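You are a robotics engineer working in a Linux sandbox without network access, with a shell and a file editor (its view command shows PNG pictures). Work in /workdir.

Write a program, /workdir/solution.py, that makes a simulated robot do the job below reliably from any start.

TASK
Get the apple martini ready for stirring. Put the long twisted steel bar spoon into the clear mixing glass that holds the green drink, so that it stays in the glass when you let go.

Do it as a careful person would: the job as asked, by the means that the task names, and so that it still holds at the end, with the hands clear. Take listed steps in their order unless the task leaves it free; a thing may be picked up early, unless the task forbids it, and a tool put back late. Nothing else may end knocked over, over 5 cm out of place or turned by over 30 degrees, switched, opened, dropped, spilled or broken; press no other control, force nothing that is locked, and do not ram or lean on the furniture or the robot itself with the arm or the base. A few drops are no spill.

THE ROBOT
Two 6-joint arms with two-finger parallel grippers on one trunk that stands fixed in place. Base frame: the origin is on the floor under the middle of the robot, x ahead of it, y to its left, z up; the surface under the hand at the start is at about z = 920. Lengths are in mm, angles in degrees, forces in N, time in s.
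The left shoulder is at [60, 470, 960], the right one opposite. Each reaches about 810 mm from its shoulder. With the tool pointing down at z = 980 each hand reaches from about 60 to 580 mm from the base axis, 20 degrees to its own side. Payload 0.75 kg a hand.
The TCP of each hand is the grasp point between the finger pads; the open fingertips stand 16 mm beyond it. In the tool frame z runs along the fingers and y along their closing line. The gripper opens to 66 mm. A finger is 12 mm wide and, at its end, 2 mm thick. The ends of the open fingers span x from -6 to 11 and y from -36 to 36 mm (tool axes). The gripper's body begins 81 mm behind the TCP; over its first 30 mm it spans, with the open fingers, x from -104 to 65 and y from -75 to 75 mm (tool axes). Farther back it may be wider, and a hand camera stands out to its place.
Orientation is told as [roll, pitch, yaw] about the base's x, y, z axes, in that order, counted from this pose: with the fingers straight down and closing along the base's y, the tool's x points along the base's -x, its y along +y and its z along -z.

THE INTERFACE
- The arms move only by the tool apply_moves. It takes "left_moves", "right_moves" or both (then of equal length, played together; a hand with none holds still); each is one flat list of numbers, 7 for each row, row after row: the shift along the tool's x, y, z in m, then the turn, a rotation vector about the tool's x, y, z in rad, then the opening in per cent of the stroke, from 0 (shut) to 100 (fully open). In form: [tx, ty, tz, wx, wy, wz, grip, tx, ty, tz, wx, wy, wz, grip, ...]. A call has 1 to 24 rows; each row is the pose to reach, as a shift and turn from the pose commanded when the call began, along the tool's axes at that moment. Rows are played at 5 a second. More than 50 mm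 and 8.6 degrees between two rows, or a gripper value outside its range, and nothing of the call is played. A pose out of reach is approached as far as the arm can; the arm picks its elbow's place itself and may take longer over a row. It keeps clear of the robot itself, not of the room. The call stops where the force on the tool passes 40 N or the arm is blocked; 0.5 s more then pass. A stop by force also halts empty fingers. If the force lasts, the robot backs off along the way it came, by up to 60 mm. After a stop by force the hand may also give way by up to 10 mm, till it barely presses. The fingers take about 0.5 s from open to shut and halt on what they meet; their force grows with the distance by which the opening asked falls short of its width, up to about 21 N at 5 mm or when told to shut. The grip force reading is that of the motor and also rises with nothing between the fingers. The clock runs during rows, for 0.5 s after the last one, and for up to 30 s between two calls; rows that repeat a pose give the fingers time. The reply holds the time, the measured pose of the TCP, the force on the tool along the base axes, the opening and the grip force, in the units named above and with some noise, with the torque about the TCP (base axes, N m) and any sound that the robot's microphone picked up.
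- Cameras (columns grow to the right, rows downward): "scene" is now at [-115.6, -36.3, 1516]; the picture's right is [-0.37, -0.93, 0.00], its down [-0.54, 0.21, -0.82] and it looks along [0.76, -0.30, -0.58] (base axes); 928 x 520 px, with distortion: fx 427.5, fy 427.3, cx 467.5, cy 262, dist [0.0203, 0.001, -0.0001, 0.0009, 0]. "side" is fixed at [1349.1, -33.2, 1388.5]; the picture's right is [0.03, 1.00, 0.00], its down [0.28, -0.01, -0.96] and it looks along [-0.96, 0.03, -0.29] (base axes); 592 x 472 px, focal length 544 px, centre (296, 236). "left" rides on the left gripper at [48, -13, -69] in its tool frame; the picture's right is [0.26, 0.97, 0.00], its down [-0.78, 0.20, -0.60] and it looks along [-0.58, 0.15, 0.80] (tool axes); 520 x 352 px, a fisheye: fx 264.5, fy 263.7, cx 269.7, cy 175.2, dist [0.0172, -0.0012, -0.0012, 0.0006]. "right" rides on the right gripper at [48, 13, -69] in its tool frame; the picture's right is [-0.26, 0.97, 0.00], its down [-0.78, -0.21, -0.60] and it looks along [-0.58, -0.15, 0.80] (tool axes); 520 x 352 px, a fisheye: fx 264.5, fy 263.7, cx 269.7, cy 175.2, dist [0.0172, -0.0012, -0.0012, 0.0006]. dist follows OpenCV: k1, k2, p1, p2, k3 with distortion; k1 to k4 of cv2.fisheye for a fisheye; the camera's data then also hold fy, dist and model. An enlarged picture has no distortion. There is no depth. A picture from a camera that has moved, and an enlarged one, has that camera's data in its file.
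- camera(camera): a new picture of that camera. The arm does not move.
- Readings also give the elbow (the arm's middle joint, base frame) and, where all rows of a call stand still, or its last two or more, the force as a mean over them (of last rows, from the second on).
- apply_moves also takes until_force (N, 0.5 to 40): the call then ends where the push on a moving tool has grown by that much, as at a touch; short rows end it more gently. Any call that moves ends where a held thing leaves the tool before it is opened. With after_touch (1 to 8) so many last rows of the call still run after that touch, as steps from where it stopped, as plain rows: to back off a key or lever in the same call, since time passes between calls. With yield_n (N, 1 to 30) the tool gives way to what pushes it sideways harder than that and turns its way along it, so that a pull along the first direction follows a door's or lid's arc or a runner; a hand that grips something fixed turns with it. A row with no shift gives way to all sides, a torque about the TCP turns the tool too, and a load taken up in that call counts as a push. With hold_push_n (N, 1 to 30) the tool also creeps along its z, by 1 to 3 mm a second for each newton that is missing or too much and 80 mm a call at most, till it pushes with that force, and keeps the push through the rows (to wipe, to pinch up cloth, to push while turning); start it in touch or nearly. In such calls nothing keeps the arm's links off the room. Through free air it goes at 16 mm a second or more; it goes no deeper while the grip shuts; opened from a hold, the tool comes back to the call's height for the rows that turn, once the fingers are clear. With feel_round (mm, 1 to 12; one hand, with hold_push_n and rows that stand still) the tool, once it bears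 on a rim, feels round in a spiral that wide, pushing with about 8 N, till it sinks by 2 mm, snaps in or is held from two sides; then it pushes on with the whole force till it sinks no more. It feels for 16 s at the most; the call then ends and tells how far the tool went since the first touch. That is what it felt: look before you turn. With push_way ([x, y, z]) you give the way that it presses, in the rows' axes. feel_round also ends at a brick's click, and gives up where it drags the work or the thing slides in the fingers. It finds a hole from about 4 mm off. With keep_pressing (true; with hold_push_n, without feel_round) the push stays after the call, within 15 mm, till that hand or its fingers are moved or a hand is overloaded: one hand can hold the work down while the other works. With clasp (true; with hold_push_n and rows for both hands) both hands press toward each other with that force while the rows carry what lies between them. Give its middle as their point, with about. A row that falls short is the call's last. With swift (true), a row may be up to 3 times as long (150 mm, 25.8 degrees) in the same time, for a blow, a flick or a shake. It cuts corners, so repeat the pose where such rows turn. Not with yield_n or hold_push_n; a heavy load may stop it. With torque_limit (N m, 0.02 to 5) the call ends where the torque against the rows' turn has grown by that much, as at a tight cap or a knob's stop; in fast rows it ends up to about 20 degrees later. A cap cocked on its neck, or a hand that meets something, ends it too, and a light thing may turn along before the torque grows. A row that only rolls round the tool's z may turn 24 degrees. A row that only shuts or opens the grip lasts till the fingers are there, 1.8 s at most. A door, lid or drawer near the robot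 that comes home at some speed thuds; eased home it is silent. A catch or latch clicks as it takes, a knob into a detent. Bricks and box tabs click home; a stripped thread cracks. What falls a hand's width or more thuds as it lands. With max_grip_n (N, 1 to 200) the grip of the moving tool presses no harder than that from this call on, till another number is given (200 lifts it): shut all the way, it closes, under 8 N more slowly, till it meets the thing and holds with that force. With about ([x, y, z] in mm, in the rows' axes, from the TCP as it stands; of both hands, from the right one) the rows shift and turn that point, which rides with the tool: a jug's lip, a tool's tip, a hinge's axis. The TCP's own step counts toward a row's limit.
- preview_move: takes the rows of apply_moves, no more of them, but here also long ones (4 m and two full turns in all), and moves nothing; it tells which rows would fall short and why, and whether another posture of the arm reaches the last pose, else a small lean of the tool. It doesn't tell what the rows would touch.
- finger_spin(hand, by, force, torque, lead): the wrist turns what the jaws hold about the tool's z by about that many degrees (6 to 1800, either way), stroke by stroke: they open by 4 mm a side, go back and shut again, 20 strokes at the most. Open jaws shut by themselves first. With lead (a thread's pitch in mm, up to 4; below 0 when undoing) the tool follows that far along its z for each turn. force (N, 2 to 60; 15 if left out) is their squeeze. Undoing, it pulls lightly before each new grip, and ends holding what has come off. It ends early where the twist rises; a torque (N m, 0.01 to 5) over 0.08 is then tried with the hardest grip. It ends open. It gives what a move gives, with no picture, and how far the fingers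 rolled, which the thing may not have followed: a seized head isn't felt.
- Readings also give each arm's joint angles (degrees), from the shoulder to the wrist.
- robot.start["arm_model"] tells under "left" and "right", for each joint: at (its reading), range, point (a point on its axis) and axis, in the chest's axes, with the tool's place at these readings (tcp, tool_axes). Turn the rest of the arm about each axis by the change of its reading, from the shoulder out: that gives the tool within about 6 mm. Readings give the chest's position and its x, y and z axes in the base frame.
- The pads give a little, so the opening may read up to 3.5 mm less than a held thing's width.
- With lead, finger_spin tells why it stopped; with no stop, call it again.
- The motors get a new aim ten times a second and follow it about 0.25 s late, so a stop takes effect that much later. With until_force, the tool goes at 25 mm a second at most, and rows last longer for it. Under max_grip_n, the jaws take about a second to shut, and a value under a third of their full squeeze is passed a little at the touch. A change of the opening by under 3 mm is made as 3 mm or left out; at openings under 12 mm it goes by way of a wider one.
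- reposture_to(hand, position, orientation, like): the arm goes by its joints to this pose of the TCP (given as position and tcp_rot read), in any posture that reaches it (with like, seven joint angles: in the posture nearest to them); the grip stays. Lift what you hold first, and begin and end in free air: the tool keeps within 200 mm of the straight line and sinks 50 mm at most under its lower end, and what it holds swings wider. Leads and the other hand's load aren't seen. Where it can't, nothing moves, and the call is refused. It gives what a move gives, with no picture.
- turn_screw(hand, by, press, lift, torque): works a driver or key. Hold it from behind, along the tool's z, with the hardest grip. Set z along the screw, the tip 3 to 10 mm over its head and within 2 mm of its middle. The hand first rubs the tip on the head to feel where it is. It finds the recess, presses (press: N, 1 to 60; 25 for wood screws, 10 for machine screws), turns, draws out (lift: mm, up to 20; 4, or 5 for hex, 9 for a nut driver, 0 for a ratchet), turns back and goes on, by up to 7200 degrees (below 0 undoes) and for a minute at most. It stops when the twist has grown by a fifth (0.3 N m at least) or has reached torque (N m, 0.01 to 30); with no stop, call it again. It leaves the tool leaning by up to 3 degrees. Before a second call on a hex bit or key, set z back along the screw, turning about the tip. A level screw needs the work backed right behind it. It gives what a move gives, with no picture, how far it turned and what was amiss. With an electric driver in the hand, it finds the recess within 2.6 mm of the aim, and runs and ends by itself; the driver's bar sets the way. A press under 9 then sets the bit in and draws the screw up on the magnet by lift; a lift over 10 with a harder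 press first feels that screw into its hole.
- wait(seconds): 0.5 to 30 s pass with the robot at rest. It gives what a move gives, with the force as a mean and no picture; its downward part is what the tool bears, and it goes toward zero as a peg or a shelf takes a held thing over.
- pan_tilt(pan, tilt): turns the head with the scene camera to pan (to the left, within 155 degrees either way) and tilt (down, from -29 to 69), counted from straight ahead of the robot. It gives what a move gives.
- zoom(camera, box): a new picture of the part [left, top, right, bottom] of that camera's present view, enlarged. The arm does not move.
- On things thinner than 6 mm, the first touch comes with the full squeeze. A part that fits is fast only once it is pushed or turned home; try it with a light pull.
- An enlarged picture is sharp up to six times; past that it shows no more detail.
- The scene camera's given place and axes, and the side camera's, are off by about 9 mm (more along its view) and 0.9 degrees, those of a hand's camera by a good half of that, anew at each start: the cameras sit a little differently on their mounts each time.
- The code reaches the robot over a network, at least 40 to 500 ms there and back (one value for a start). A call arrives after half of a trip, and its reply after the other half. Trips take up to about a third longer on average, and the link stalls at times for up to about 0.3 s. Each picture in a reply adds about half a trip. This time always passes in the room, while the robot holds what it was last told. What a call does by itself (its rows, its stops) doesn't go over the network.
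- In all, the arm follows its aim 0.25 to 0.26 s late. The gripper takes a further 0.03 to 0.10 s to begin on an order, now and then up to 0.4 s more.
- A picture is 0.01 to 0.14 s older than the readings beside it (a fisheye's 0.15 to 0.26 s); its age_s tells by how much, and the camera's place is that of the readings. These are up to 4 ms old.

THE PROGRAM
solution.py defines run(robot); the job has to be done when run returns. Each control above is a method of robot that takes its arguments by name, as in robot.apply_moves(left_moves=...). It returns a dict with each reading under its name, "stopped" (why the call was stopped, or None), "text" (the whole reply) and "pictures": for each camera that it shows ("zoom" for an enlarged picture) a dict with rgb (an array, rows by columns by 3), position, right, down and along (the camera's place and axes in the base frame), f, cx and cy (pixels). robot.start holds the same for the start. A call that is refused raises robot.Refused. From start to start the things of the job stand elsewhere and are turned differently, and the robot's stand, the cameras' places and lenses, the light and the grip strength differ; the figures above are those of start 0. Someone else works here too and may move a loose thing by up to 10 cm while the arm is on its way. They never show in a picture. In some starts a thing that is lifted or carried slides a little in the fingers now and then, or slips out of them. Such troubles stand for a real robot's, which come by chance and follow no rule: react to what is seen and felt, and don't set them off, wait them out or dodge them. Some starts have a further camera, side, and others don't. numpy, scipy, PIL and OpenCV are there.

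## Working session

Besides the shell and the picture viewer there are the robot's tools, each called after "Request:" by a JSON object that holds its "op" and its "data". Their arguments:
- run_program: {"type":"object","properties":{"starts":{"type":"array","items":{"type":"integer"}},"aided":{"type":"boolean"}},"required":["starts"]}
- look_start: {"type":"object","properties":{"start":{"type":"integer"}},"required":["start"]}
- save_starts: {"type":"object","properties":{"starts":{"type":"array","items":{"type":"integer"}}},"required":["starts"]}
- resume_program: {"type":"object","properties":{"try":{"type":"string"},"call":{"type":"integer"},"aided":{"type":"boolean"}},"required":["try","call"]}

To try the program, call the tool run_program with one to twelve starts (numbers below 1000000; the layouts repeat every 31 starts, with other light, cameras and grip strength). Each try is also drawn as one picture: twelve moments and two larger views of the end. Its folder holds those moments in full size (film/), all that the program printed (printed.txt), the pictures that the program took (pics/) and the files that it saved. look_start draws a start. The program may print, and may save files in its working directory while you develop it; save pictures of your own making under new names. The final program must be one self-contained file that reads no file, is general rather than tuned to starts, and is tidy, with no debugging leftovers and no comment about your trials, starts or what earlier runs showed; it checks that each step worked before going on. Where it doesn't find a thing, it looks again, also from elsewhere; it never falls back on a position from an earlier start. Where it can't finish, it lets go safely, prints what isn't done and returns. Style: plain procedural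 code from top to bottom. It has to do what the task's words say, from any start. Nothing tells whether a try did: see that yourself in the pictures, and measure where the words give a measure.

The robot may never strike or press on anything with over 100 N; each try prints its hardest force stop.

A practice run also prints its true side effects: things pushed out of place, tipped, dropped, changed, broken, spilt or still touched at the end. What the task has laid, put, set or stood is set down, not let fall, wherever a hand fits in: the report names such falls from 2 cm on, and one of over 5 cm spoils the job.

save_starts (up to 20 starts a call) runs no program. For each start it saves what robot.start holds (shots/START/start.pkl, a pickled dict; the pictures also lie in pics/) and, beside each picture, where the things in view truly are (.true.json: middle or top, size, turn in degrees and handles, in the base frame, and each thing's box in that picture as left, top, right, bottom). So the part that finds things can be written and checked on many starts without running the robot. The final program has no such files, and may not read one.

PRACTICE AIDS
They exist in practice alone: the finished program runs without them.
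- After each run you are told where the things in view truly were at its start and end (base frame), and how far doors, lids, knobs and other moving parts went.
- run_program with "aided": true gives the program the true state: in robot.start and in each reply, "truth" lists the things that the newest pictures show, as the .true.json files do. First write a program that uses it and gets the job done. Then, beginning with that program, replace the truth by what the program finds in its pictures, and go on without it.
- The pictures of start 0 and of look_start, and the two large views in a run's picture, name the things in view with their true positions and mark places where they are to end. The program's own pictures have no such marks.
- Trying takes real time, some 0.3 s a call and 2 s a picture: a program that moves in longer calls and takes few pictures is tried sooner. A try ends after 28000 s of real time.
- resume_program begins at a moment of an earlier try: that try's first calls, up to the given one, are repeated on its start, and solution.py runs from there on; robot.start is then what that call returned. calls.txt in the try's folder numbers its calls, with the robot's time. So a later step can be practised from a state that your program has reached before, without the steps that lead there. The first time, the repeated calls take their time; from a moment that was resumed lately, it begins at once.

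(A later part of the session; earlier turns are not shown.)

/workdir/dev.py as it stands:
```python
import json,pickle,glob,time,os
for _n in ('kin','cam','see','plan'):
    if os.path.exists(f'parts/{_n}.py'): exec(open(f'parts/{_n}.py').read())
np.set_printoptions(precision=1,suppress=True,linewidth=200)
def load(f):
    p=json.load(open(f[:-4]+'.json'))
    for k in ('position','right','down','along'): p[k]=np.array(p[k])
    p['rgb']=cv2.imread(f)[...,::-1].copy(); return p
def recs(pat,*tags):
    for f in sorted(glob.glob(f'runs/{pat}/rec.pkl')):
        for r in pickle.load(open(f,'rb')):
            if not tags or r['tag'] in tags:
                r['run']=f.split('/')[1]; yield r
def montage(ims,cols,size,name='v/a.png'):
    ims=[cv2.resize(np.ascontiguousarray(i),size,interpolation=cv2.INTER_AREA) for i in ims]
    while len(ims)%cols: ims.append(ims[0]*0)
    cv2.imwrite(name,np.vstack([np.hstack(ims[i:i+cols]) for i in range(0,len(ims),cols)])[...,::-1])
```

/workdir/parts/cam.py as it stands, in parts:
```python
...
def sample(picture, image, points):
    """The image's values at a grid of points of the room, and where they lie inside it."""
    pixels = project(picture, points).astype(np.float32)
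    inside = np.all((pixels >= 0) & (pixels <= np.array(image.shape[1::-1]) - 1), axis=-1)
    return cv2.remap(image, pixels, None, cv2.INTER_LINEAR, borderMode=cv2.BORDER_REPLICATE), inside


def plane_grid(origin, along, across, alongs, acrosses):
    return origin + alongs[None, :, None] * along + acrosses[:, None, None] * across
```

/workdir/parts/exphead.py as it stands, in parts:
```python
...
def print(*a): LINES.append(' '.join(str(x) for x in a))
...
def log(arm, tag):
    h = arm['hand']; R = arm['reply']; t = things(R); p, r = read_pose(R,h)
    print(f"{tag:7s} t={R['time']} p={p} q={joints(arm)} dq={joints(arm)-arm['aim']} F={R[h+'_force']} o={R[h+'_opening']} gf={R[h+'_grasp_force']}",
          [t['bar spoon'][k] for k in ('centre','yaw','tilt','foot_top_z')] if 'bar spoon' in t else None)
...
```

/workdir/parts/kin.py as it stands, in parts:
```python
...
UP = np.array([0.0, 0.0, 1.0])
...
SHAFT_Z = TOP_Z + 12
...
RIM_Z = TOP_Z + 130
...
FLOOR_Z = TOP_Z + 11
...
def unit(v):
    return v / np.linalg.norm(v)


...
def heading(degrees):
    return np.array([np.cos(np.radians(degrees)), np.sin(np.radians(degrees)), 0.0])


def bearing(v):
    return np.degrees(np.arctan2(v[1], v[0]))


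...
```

View /workdir/v/a.png

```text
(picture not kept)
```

```bash
cd /workdir; cat > /tmp/m.py <<'E'
exec(open('dev.py').read())
ims=[]
for s in ('006_start13','006_start17','006_start2'):
    R=list(recs(s))
    ims+=[r['pic']['rgb'] for r in R if r['tag'] in ('high','over','near','held')][:4]
montage(ims,4,(480,325))
E
python3 /tmp/m.py
```

```text
(no output)
```

View /workdir/v/a.png

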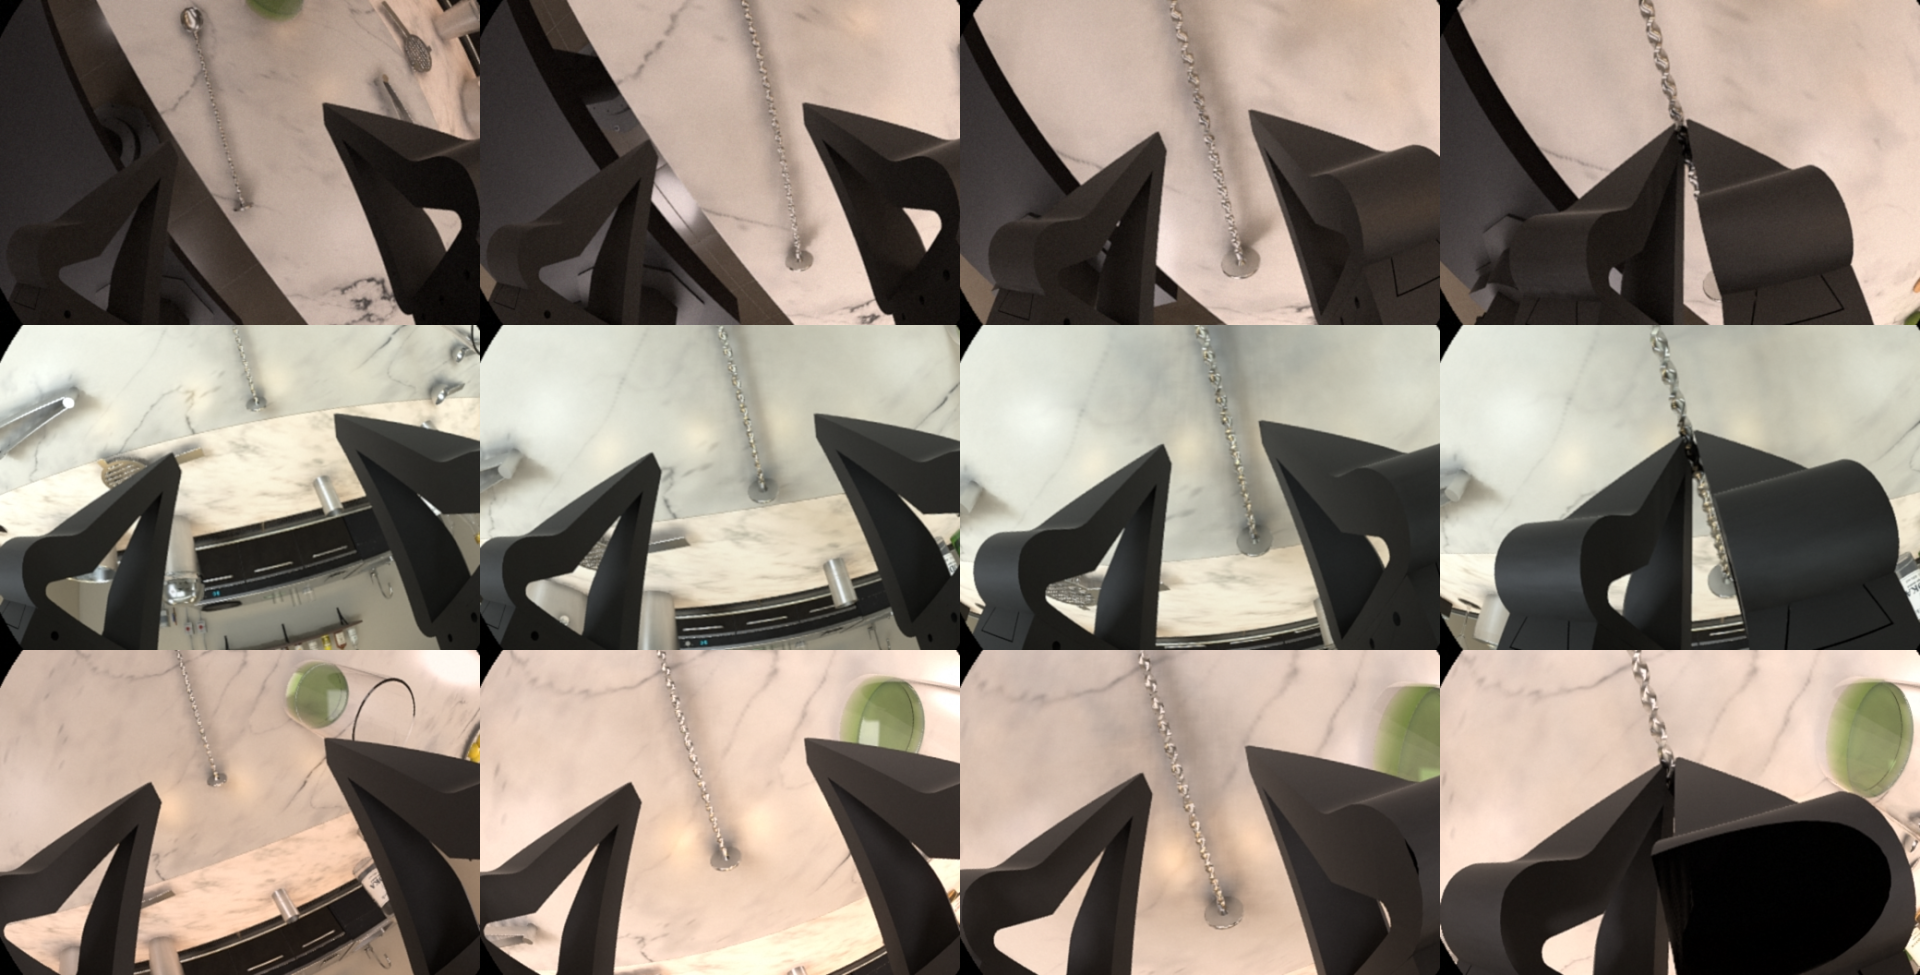

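```bash
cd /workdir; cat > /tmp/m.py <<'E'
exec(open('dev.py').read())
def spoon(r):
    s=r['truth']['bar spoon']; w=heading(s['yaw']); return np.array(s['centre'])+137*w,w
ims=[]
for r in recs('006*','tile','over'):
    if 'bar spoon' not in r['truth']: continue
    tip,w=spoon(r); pic=r['pic']
    g=plane_grid(tip,-w,np.cross(UP,-w),np.arange(-50,330,0.5),np.arange(-45,45,0.5))
    im,ins=sample(pic,pic['rgb'],g)
    if r['tag']=='tile' and (ins.mean()<0.9 or (ims and last==r['run'])): continue
    last=r['run'] if r['tag']=='tile' else None
    ims.append(im*ins[...,None])
print(len(ims))
montage(ims[:18],2,(760,180))
E
python3 /tmp/m.py
```

```text
24
```

View /workdir/v/a.png

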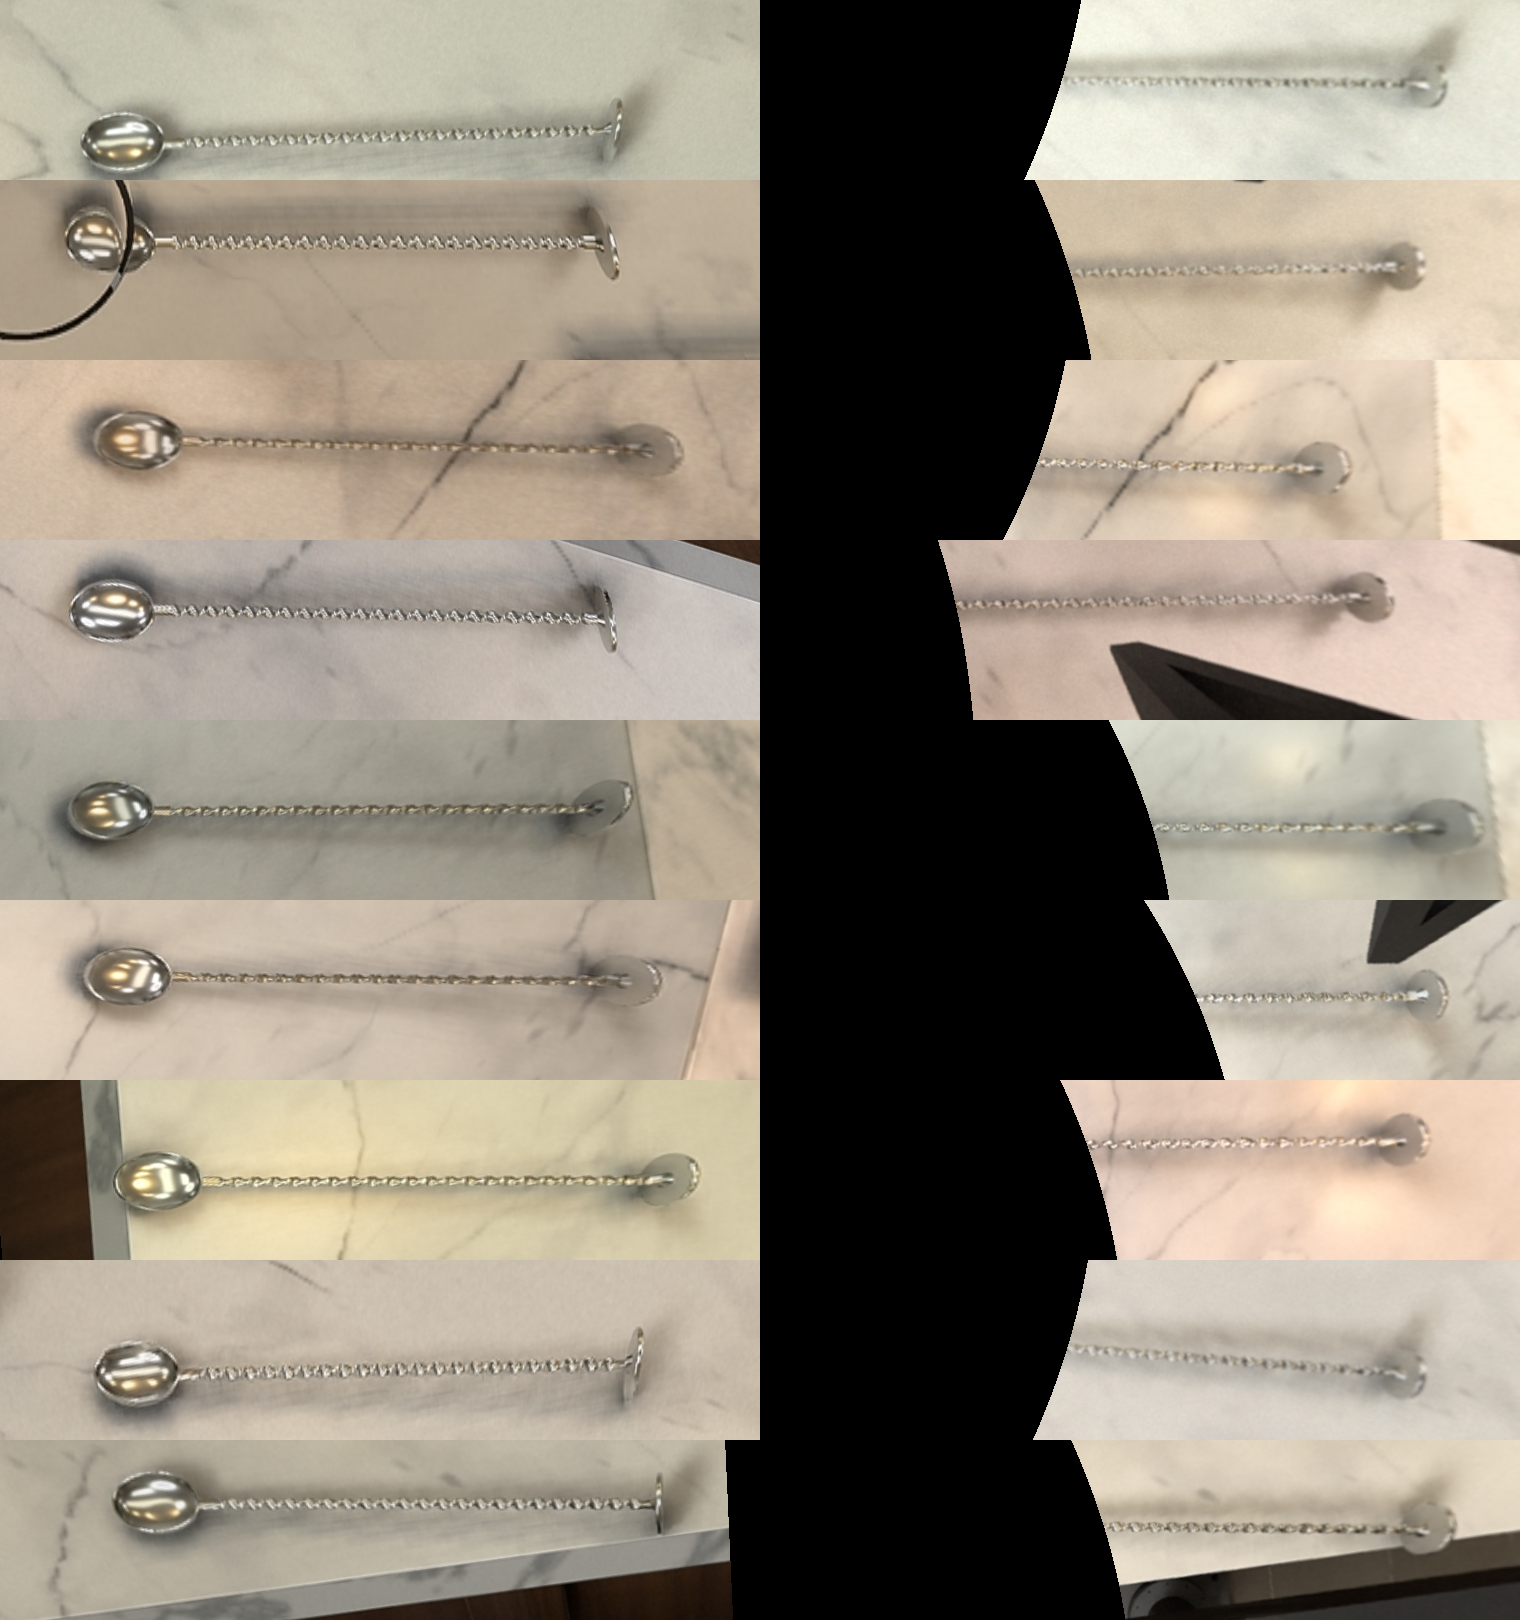

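```bash
cd /workdir; cat > parts/see.py <<'E'


TWIST_PITCH = 9.6
TWIST_FROM, TWIST_TO = 54, 261


def brightness(picture, place):
    """Log brightness, smoothed so that it can be sampled once a millimetre around the place."""
    image = np.log(picture["rgb"].mean(axis=2, dtype=np.float32) + 25)
    pixels_per_mm = picture["f"] / np.linalg.norm(place - picture["position"])
    return cv2.GaussianBlur(image, (0, 0), max(0.4, 0.45 * pixels_per_mm))


def blur(image, along, across):
    return cv2.GaussianBlur(image, (0, 0), sigmaX=along, sigmaY=across)


def ripple(strip, reach):
    """How strongly the brightness swings along the rows with the pitch of the twist, or half of it."""
    swing = strip - blur(strip, 4, 0.01)
    swing /= np.sqrt(blur(swing * swing, 5, 1) + 0.03 ** 2)
    power = 0
    for pitch in (TWIST_PITCH, TWIST_PITCH / 2):
        phase = (2 * np.pi / pitch * np.arange(strip.shape[1])).astype(np.float32)
        power = power + sum(cv2.blur(swing * wave(phase), (reach, 1)) ** 2 for wave in (np.cos, np.sin))
    return np.sqrt(blur(power, 0.01, 1.3))


def twist_map(picture, image, grid, reach=29):
    """For a millimetre grid in the room: the sign of a twisted rod that runs along its rows."""
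    strip, inside = sample(picture, image, grid)
    strength = ripple(strip, reach)
    beside = np.maximum(np.roll(strength, 8, axis=0), np.roll(strength, -8, axis=0))
    return (strength - beside) * inside
E
cat > /tmp/m.py <<'E'
exec(open('dev.py').read())
def spoon(r):
    s=r['truth']['bar spoon']; w=heading(s['yaw']); return np.array(s['centre'])+137*w,w
ims=[]
for r in recs('006*','tile','over'):
    if 'bar spoon' not in r['truth']: continue
    tip,w=spoon(r); pic=r['pic']
    g=plane_grid(tip,-w,np.cross(UP,-w),np.arange(-50,330,1),np.arange(-45,45,1))
    im,ins=sample(pic,pic['rgb'],g)
    if r['tag']=='tile' and (ins.mean()<0.9 or (ims and last==r['run'])): continue
    last=r['run'] if r['tag']=='tile' else None
    t=twist_map(pic,brightness(pic,tip-180*w),g)
    ims.append(cv2.cvtColor(np.clip(t*400+50,0,255).astype(np.uint8),cv2.COLOR_GRAY2RGB))
print(len(ims))
montage(ims[:18],2,(760,180))
E
python3 /tmp/m.py
```

```text
24
```

View /workdir/v/a.png

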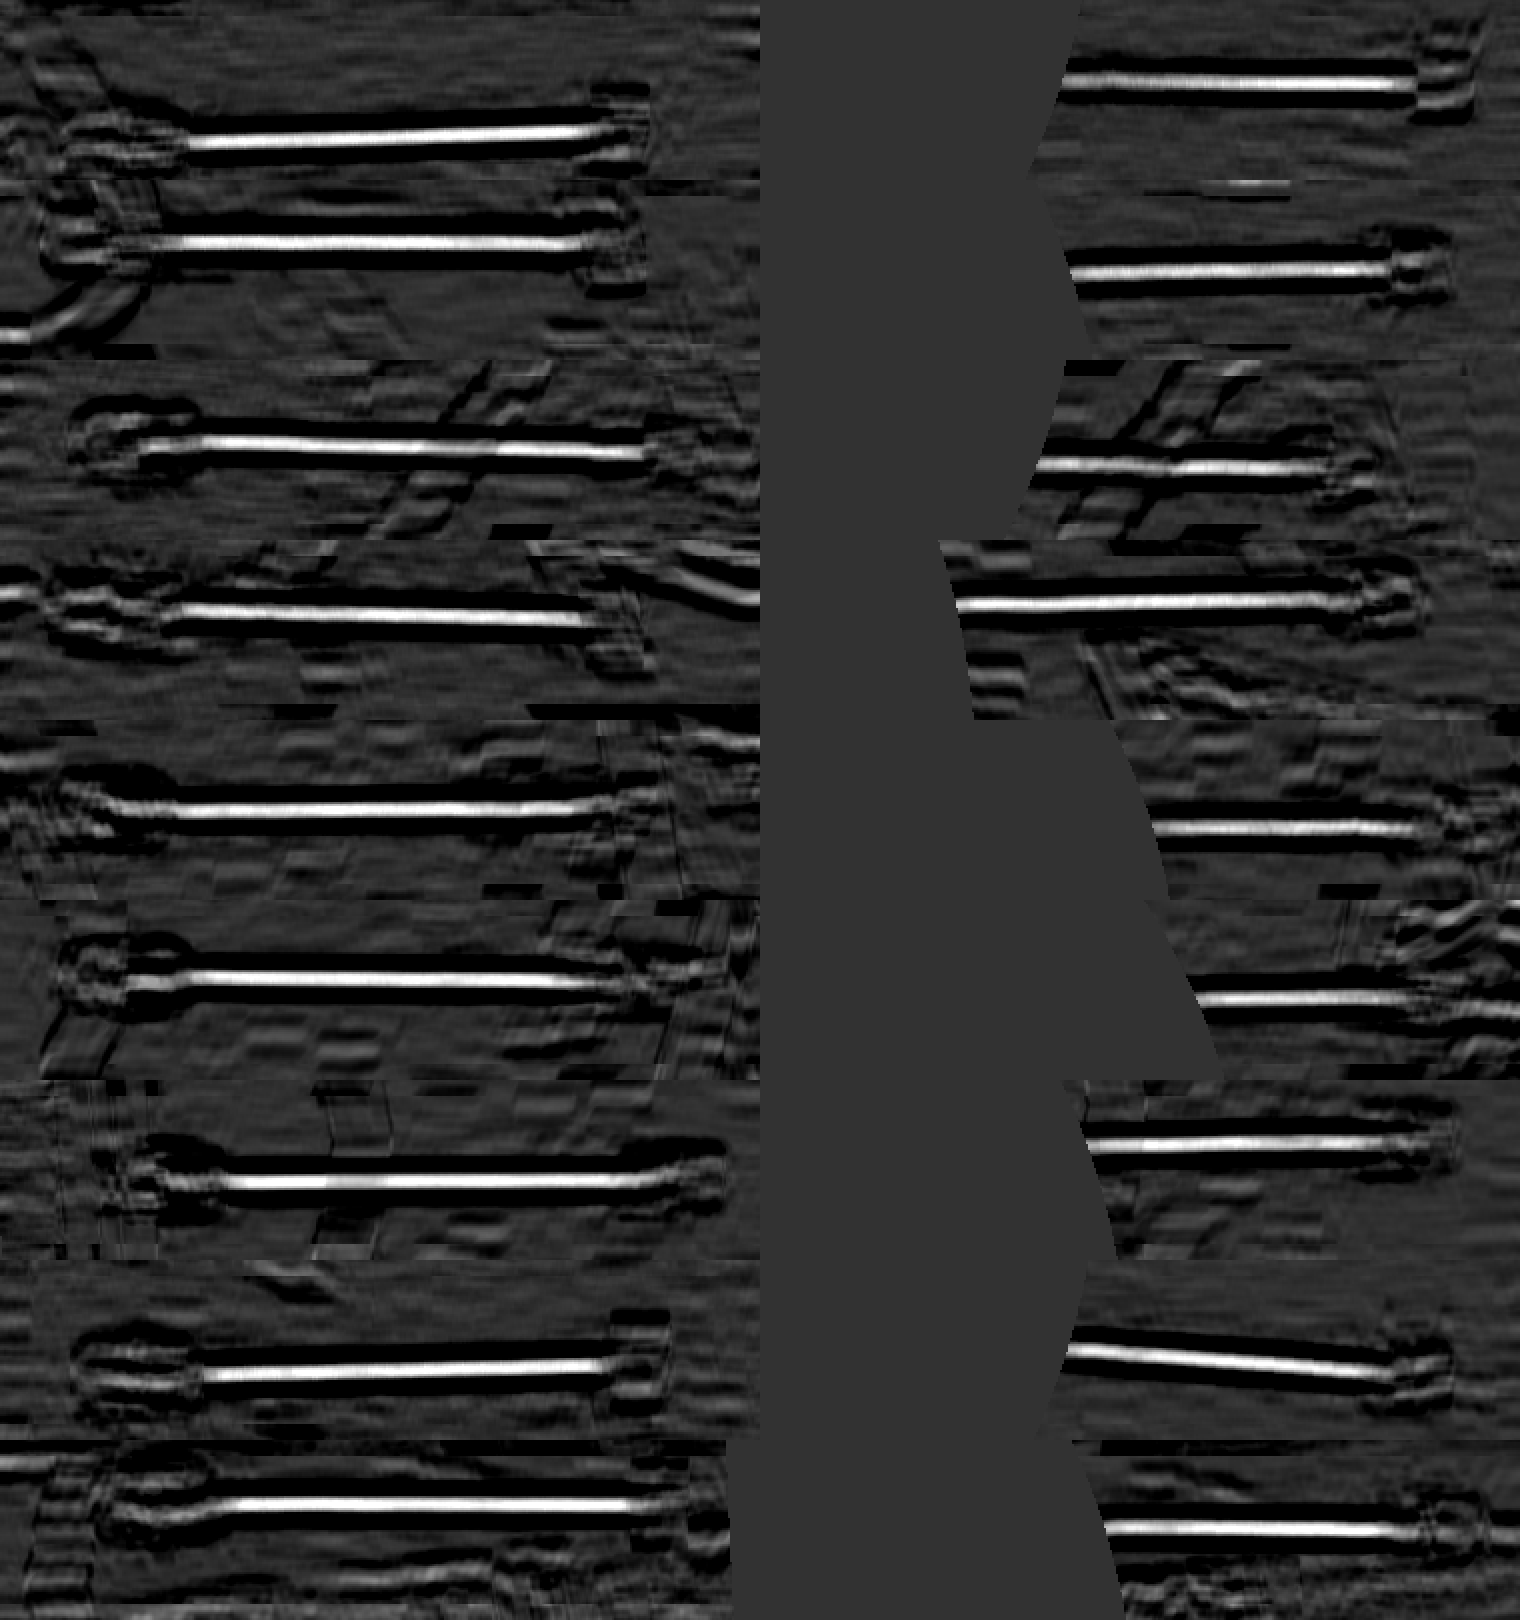

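```bash
cd /workdir; cat > parts/see.py <<'E'


TWIST_PITCH = 9.6
TWIST_FROM, TWIST_TO = 54, 261
BOWL_HALF_LENGTH = 22


def brightness(picture, place):
    """Log brightness, smoothed so that it can be sampled once a millimetre around the place."""
    image = np.log(picture["rgb"].mean(axis=2, dtype=np.float32) + 25)
    pixels_per_mm = picture["f"] / np.linalg.norm(place - picture["position"])
    return cv2.GaussianBlur(image, (0, 0), max(0.4, 0.45 * pixels_per_mm))


def blur(image, along, across):
    return cv2.GaussianBlur(image, (0, 0), sigmaX=along, sigmaY=across)


def twist_map(strip):
    """About 1 where a twisted rod runs along the rows of a millimetre strip, about 0 elsewhere."""
    swing = strip - blur(strip, 4, 0.01)
    swing /= np.sqrt(blur(swing * swing, 5, 1) + 0.03 ** 2)
    power = 0
    for pitch in (TWIST_PITCH, TWIST_PITCH / 2):
        phase = (2 * np.pi / pitch * np.arange(strip.shape[1])).astype(np.float32)
        power = power + sum(cv2.blur(swing * wave(phase), (29, 1)) ** 2 for wave in (np.cos, np.sin))
    ripple = np.pad(np.sqrt(blur(power, 0.01, 1.3)), ((8, 8), (0, 0)), constant_values=1)
    return 2 * (ripple[8:-8] - np.maximum(ripple[:-16], ripple[16:]))


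def find_twist(picture, frames, alongs, acrosses):
    """The longest stretch of twisted rod that runs along one of the frames (origin, along, across)."""
    image = brightness(picture, frames[len(frames) // 2][0])
    best = {"score": -1.0}
    for origin, along, across in frames:
        strip, inside = sample(picture, image, plane_grid(origin, along, across, alongs, acrosses))
        twist = twist_map(strip) * inside
        total = np.cumsum(twist - 0.4, axis=1)
        gain = total - np.minimum.accumulate(total, axis=1)
        row, last = np.unravel_index(np.argmax(gain), gain.shape)
        if gain[row, last] > best["score"]:
            first = np.argmin(total[row, :last + 1])
            rows, columns = np.mgrid[max(row - 5, 0):min(row + 6, len(acrosses)), first:max(last, first + 2)]
            line = np.polyfit(alongs[columns].ravel(), acrosses[rows].ravel(), 1,
                              w=np.maximum(twist[rows, columns] - 0.2, 1e-3).ravel())
            ends = [origin + s * along + np.polyval(line, s) * across for s in (alongs[first], alongs[last] + 1)]
            best = {"score": gain[row, last], "ends": ends, "normal": np.cross(along, across)}
    return best


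def outline_map(strip, half_length, half_width):
    """How well the edges around each point of a millimetre strip follow an ellipse, from -1 to 1."""
    slope_down, slope_right = np.gradient(blur(strip, 0.7, 0.7))
    strength = blur(slope_right ** 2 + slope_down ** 2, 1, 1) + 0.02 ** 2
    edges = [blur(part, 1, 1) / strength for part in (slope_right ** 2 - slope_down ** 2, 2 * slope_right * slope_down)]
    y, x = np.mgrid[-half_width - 2:half_width + 3, -half_length - 2:half_length + 3] + 1e-6
    outward = x / half_length ** 2 + 1j * y / half_width ** 2
    size = np.hypot(x / half_length, y / half_width)
    band = np.maximum(0, 1 - np.abs(size - 1) * size / np.abs(outward))
    kernel = band / band.sum() * (outward / np.abs(outward)) ** 2
    return sum(cv2.filter2D(edge, -1, part.astype(np.float32), borderType=cv2.BORDER_CONSTANT)
               for edge, part in zip(edges, (kernel.real, kernel.imag)))


def find_bowl(picture, tip, way, normal, slack):
    """How well a bowl shows with its tip within the slack of the given one, and where that tip is."""
    alongs, acrosses = np.arange(-slack - 30, slack + 31), np.arange(-30, 31)
    grid = plane_grid(tip - BOWL_HALF_LENGTH * way, way, np.cross(normal, way), alongs, acrosses)
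    strip, inside = sample(picture, brightness(picture, tip), grid)
    fits = np.max([outline_map(strip, BOWL_HALF_LENGTH - 1, half_width) for half_width in (6, 8, 10, 12, 14)], axis=0)
    fits *= inside & (np.abs(alongs) <= slack) & (np.abs(acrosses) <= 6)[:, None]
    row, column = np.unravel_index(np.argmax(fits), fits.shape)
    return fits[row, column], tip + alongs[column] * way


def find_glass(picture, middle, half_size):
    """The middle of a rim that stands over a green drink, within half_size of the given place, or None."""
    steps = [np.arange(-half - 50.0, half + 51) for half in half_size]
    grid = plane_grid(np.append(middle[:2], RIM_Z), heading(0), heading(90), *steps)
    colour, inside = sample(picture, picture["rgb"].astype(np.float32) + 5, grid + (FLOOR_Z + 20 - RIM_Z) * UP)
    if not inside.any():
        return None
    bright = colour[inside][colour[inside].sum(axis=1) >= np.median(colour[inside].sum(axis=1))]
    red, green, blue = np.moveaxis(colour / np.median(bright, axis=0), -1, 0)
    drink = cv2.blur((inside & (green > 1.08 * red) & (green > 1.25 * blue)).astype(np.float32), (45, 45)) > 0.4
    strip, inside = sample(picture, brightness(picture, grid.mean(axis=(0, 1))), grid)
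    fits = np.max([outline_map(strip, radius, radius) for radius in range(40, 47)], axis=0) * drink * inside
    best = np.unravel_index(np.argmax(fits), fits.shape)
    DEBUG['rim']=fits[best]; DEBUG['fits']=fits; DEBUG['drink']=drink
    return grid[best] if fits[best] > 0.4 else None
DEBUG={}
E
cat > /tmp/m.py <<'E'
exec(open('dev.py').read())
def spoon(r):
    s=r['truth']['bar spoon']; w=heading(s['yaw']); return np.array(s['centre'])+137*w,w
k=0
for r in recs('00[56]*','tile'):
    k+=1
    if k%3==0: continue
    pic=r['pic']; t0=time.time()
    c=np.array([450,220 if k%3==1 else -280,SHAFT_Z])
    tw=find_twist(pic,[(c,heading(a),heading(a+90)) for a in range(0,180,4)],np.arange(-330,330.),np.arange(-330,330.))
    t1=time.time()
    a,b=tw['ends']; w=unit(b-a)
    s1,p1=find_bowl(pic,b+TWIST_FROM*w,w,UP,20); s2,p2=find_bowl(pic,a-TWIST_FROM*w,-w,UP,20)
    if s2>s1: s1,p1,s2,p2,w=s2,p2,s1,p1,-w
    gl=find_glass(pic,c,(250,280)); t2=time.time()
    tip,way=spoon(r) if 'bar spoon' in r['truth'] else (np.zeros(3),heading(0))
    print(r['run'],k%3,f"score {tw['score']:.0f} len {np.linalg.norm(a-b):.0f} bowl {s1:.2f} {s2:.2f}",p1-tip,round(bearing(w)-bearing(way),1),'| glass',None if gl is None else (gl-r['truth']['mixing glass']['centre'])[:2],f"{DEBUG['rim']:.2f} t {t1-t0:.1f} {t2-t1:.1f}")
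E
python3 /tmp/m.py
```

```text
005_start0 1 score 62 len 172 bowl 0.53 0.48 [321.7  61.9   0. ] 181.1 | glass None 0.00 t 1.8 0.4
005_start0 2 score 15 len 49 bowl 0.43 0.05 [66.1 15.9  0. ] 1.6 | glass [28.  9.] 0.95 t 1.7 0.4
005_start3 1 score 5 len 32 bowl 0.42 0.25 [129.8 208.8   0. ] -2.8 | glass [ 6. -3.] 0.93 t 1.7 0.4
005_start3 2 score 71 len 222 bowl 0.79 0.26 [ 4.9 -4.3  0. ] 1.3 | glass [ 7. -9.] 0.44 t 1.7 0.4
005_start5 1 score 56 len 164 bowl 0.72 0.50 [-14.6   4.4   0. ] -0.8 | glass None 0.22 t 1.7 0.4
005_start5 2 score 19 len 49 bowl 0.75 0.00 [-12.9   3.4   0. ] 0.7 | glass [-12.   4.] 0.91 t 1.7 0.4
006_start1 1 score 125 len 204 bowl 0.77 0.09 [-25.9 -15.9   0. ] -1.7 | glass None 0.00 t 1.7 0.4
006_start1 2 score 10 len 54 bowl 0.67 0.22 [ 307.8 -356.6    0. ] -0.3 | glass [-31. -11.] 0.96 t 1.6 0.4
006_start11 1 score 11 len 25 bowl 0.24 0.20 [135.5 446.3   0. ] -250.1 | glass [-4. 13.] 0.94 t 1.7 0.4
006_start11 2 score 88 len 191 bowl 0.56 0.09 [-14.7  17.8   0. ] 0.2 | glass [-4. 13.] 0.94 t 1.7 0.4
006_start12 1 score 82 len 248 bowl 0.66 0.10 [-13.9  -6.7   0. ] 1.3 | glass [ 3. -3.] 0.96 t 1.7 0.4
006_start12 2 score 18 len 68 bowl 0.65 0.16 [ 402.9 -433.7    0. ] 94.5 | glass [ 3. -7.] 0.62 t 1.7 0.4
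006_start13 1 score 7 len 24 bowl 0.31 0.16 [260.6 487.9   0. ] -231.4 | glass None 0.00 t 1.7 0.4
006_start13 2 score 69 len 187 bowl 0.72 0.18 [-5.7 19.4  0. ] 1.1 | glass [-5. 19.] 0.95 t 1.5 0.4
006_start17 1 score 12 len 57 bowl 0.30 0.13 [223.8 521.    0. ] 11.1 | glass [-18.  -8.] 0.94 t 1.7 0.4
006_start17 2 score 118 len 207 bowl 0.79 0.23 [-17.3  -2.4   0. ] -0.3 | glass [-18.  -8.] 0.94 t 1.7 0.4
006_start18 1 score 7 len 17 bowl 0.42 0.36 [283.4 496.4   0. ] -332.0 | glass [-10.  -6.] 0.96 t 1.6 0.4
006_start18 2 score 103 len 194 bowl 0.74 0.49 [-8.6 -5.5  0. ] 0.6 | glass [-10. -12.] 0.51 t 1.7 0.4
006_start2 1 score 8 len 36 bowl 0.43 0.00 [304.8 709.3   0. ] 121.0 | glass [6. 6.] 0.96 t 1.7 0.4
006_start2 2 score 122 len 218 bowl 0.64 0.28 [8.5 6.7 0. ] -0.3 | glass None 0.12 t 1.7 0.4
006_start22 1 score 122 len 200 bowl 0.78 0.08 [-12.4  -6.8   0. ] -1.4 | glass [-11.  -4.] 0.60 t 1.7 0.4
006_start22 2 score 35 len 128 bowl 0.28 0.28 [ 114.5 -346.3    0. ] 177.4 | glass [-10.  -4.] 0.94 t 1.8 0.4
006_start27 1 score 63 len 113 bowl 0.30 0.00 [-34.7 337.9   0. ] 180.2 | glass [20. 11.] 0.95 t 1.7 0.4
006_start27 2 score 86 len 168 bowl 0.68 0.34 [12.6  9.8  0. ] 0.2 | glass [20. 11.] 0.95 t 1.7 0.4
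006_start4 1 score 86 len 213 bowl 0.67 0.13 [-22.5  -8.2   0. ] 1.0 | glass None 0.25 t 1.6 0.4
006_start4 2 score 18 len 69 bowl 0.67 0.14 [ 451.  -390.2    0. ] -254.5 | glass [-19.  -5.] 0.97 t 1.7 0.4
006_start6 1 score 102 len 195 bowl 0.74 0.20 [-5.3  2.1  0. ] -2.8 | glass [3. 1.] 0.62 t 1.7 0.4
006_start6 2 score 15 len 135 bowl 0.38 0.16 [ 208.5 -565.9    0. ] -8.3 | glass None 0.00 t 1.7 0.4
006_start8 1 score 90 len 161 bowl 0.31 0.00 [121.1 277.    0. ] 178.5 | glass [ 9. -3.] 0.68 t 1.6 0.4
006_start8 2 score 118 len 210 bowl 0.79 0.28 [ 5.4 -3.6  0. ] -1.3 | glass [ 8. -8.] 0.43 t 1.7 0.4
```

```bash
cd /workdir; cat > /tmp/m.py <<'E'
exec(open('dev.py').read())
for r in recs('00[56]*','obs','hover_obs','hover_scene','entry_scene','in_obs'):
    pic=r['pic']; g=np.array(r['truth']['mixing glass']['centre'])
    gl=find_glass(pic,g,(100,100))
    print(r['run'],r['tag'],None if gl is None else (gl-g)[:2],f"{DEBUG['rim']:.2f}")
montage([r['pic']['rgb'] if 'obs' in r['tag'] else r['pic']['rgb'][:,204:724] for s in ('005_start3','005_start5','006_start1','006_start2','006_start6','006_start12','006_start13','006_start17','006_start22','006_start27') for r in recs(s,'hover_obs','hover_scene')],6,(320,320))
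E
python3 /tmp/m.py
```

```text
005_start0 obs None 0.16
005_start0 hover_scene [25.  7.] 0.78
005_start0 hover_obs None 0.00
005_start0 entry_scene [24.  2.] 0.55
005_start0 in_obs None -0.00
005_start3 obs [ 27. -11.] 0.66
005_start3 hover_scene [ 7. -3.] 0.93
005_start3 hover_obs [ 31. -11.] 0.80
005_start3 entry_scene [ 7. -3.] 0.88
005_start3 in_obs [ 31. -11.] 0.78
005_start5 obs [ 6. 24.] 0.63
005_start5 hover_scene [-11.   4.] 0.91
005_start5 hover_obs [ 9. 18.] 0.78
005_start5 entry_scene [-11.   1.] 0.80
005_start5 in_obs [ 8. 17.] 0.76
006_start1 obs None 0.33
006_start1 hover_scene [-30. -11.] 0.97
006_start1 hover_obs None 0.12
006_start1 entry_scene [-31. -11.] 0.97
006_start1 in_obs None 0.13
006_start11 obs [-4.  8.] 0.64
006_start11 hover_scene [-7. 12.] 0.96
006_start11 hover_obs [1. 7.] 0.79
006_start11 entry_scene [-7. 12.] 0.96
006_start11 in_obs [2. 8.] 0.81
006_start12 obs [  5. -61.] 0.59
006_start12 hover_scene [ 3. -3.] 0.96
006_start12 hover_obs [  4. -60.] 0.67
006_start12 entry_scene [1. 0.] 0.85
006_start12 in_obs [  5. -59.] 0.63
006_start13 obs [-13. -36.] 0.61
006_start13 hover_scene [-5. 19.] 0.94
006_start13 hover_obs [-11. -37.] 0.81
006_start13 entry_scene [-5. 19.] 0.81
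006_start13 in_obs [ -9. -35.] 0.75
006_start17 obs [  7. -43.] 0.59
006_start17 hover_scene [-18.  -8.] 0.94
006_start17 hover_obs [ 10. -43.] 0.77
006_start17 entry_scene [-17.  -5.] 0.76
006_start17 in_obs [ 10. -42.] 0.76
006_start18 obs [-15.  57.] 0.59
006_start18 hover_scene [-10.  -6.] 0.96
006_start18 hover_obs None 0.34
006_start18 entry_scene [-10.  -6.] 0.96
006_start18 in_obs None 0.35
006_start2 obs [9. 5.] 0.66
006_start2 hover_scene [6. 6.] 0.96
006_start2 hover_obs [11.  3.] 0.80
006_start2 entry_scene [6. 6.] 0.97
006_start2 in_obs [11.  3.] 0.81
006_start22 obs None 0.08
006_start22 hover_scene [-10.  -4.] 0.94
006_start22 hover_obs None 0.08
006_start22 entry_scene [-11.  -5.] 0.93
006_start22 in_obs [-8.  6.] 0.80
006_start27 obs None 0.20
006_start27 hover_scene [23. 12.] 0.95
006_start27 hover_obs None 0.21
006_start27 entry_scene [22. 13.] 0.81
006_start27 in_obs None 0.40
006_start4 obs [ 4. -5.] 0.57
006_start4 hover_scene [-19.  -5.] 0.97
006_start4 hover_obs [ 3. -9.] 0.69
006_start4 entry_scene [-19.  -5.] 0.97
006_start4 in_obs [ 3. -9.] 0.70
006_start6 obs [21. -8.] 0.43
006_start6 hover_scene [8. 3.] 0.91
006_start6 hover_obs [ 19. -12.] 0.69
006_start6 entry_scene [4. 4.] 0.77
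006_start6 in_obs [ 18. -15.] 0.71
006_start8 obs [11. -5.] 0.49
006_start8 hover_scene None 0.27
006_start8 hover_obs [11. -1.] 0.75
006_start8 entry_scene [14. -2.] 0.94
006_start8 in_obs [11. -1.] 0.75
```

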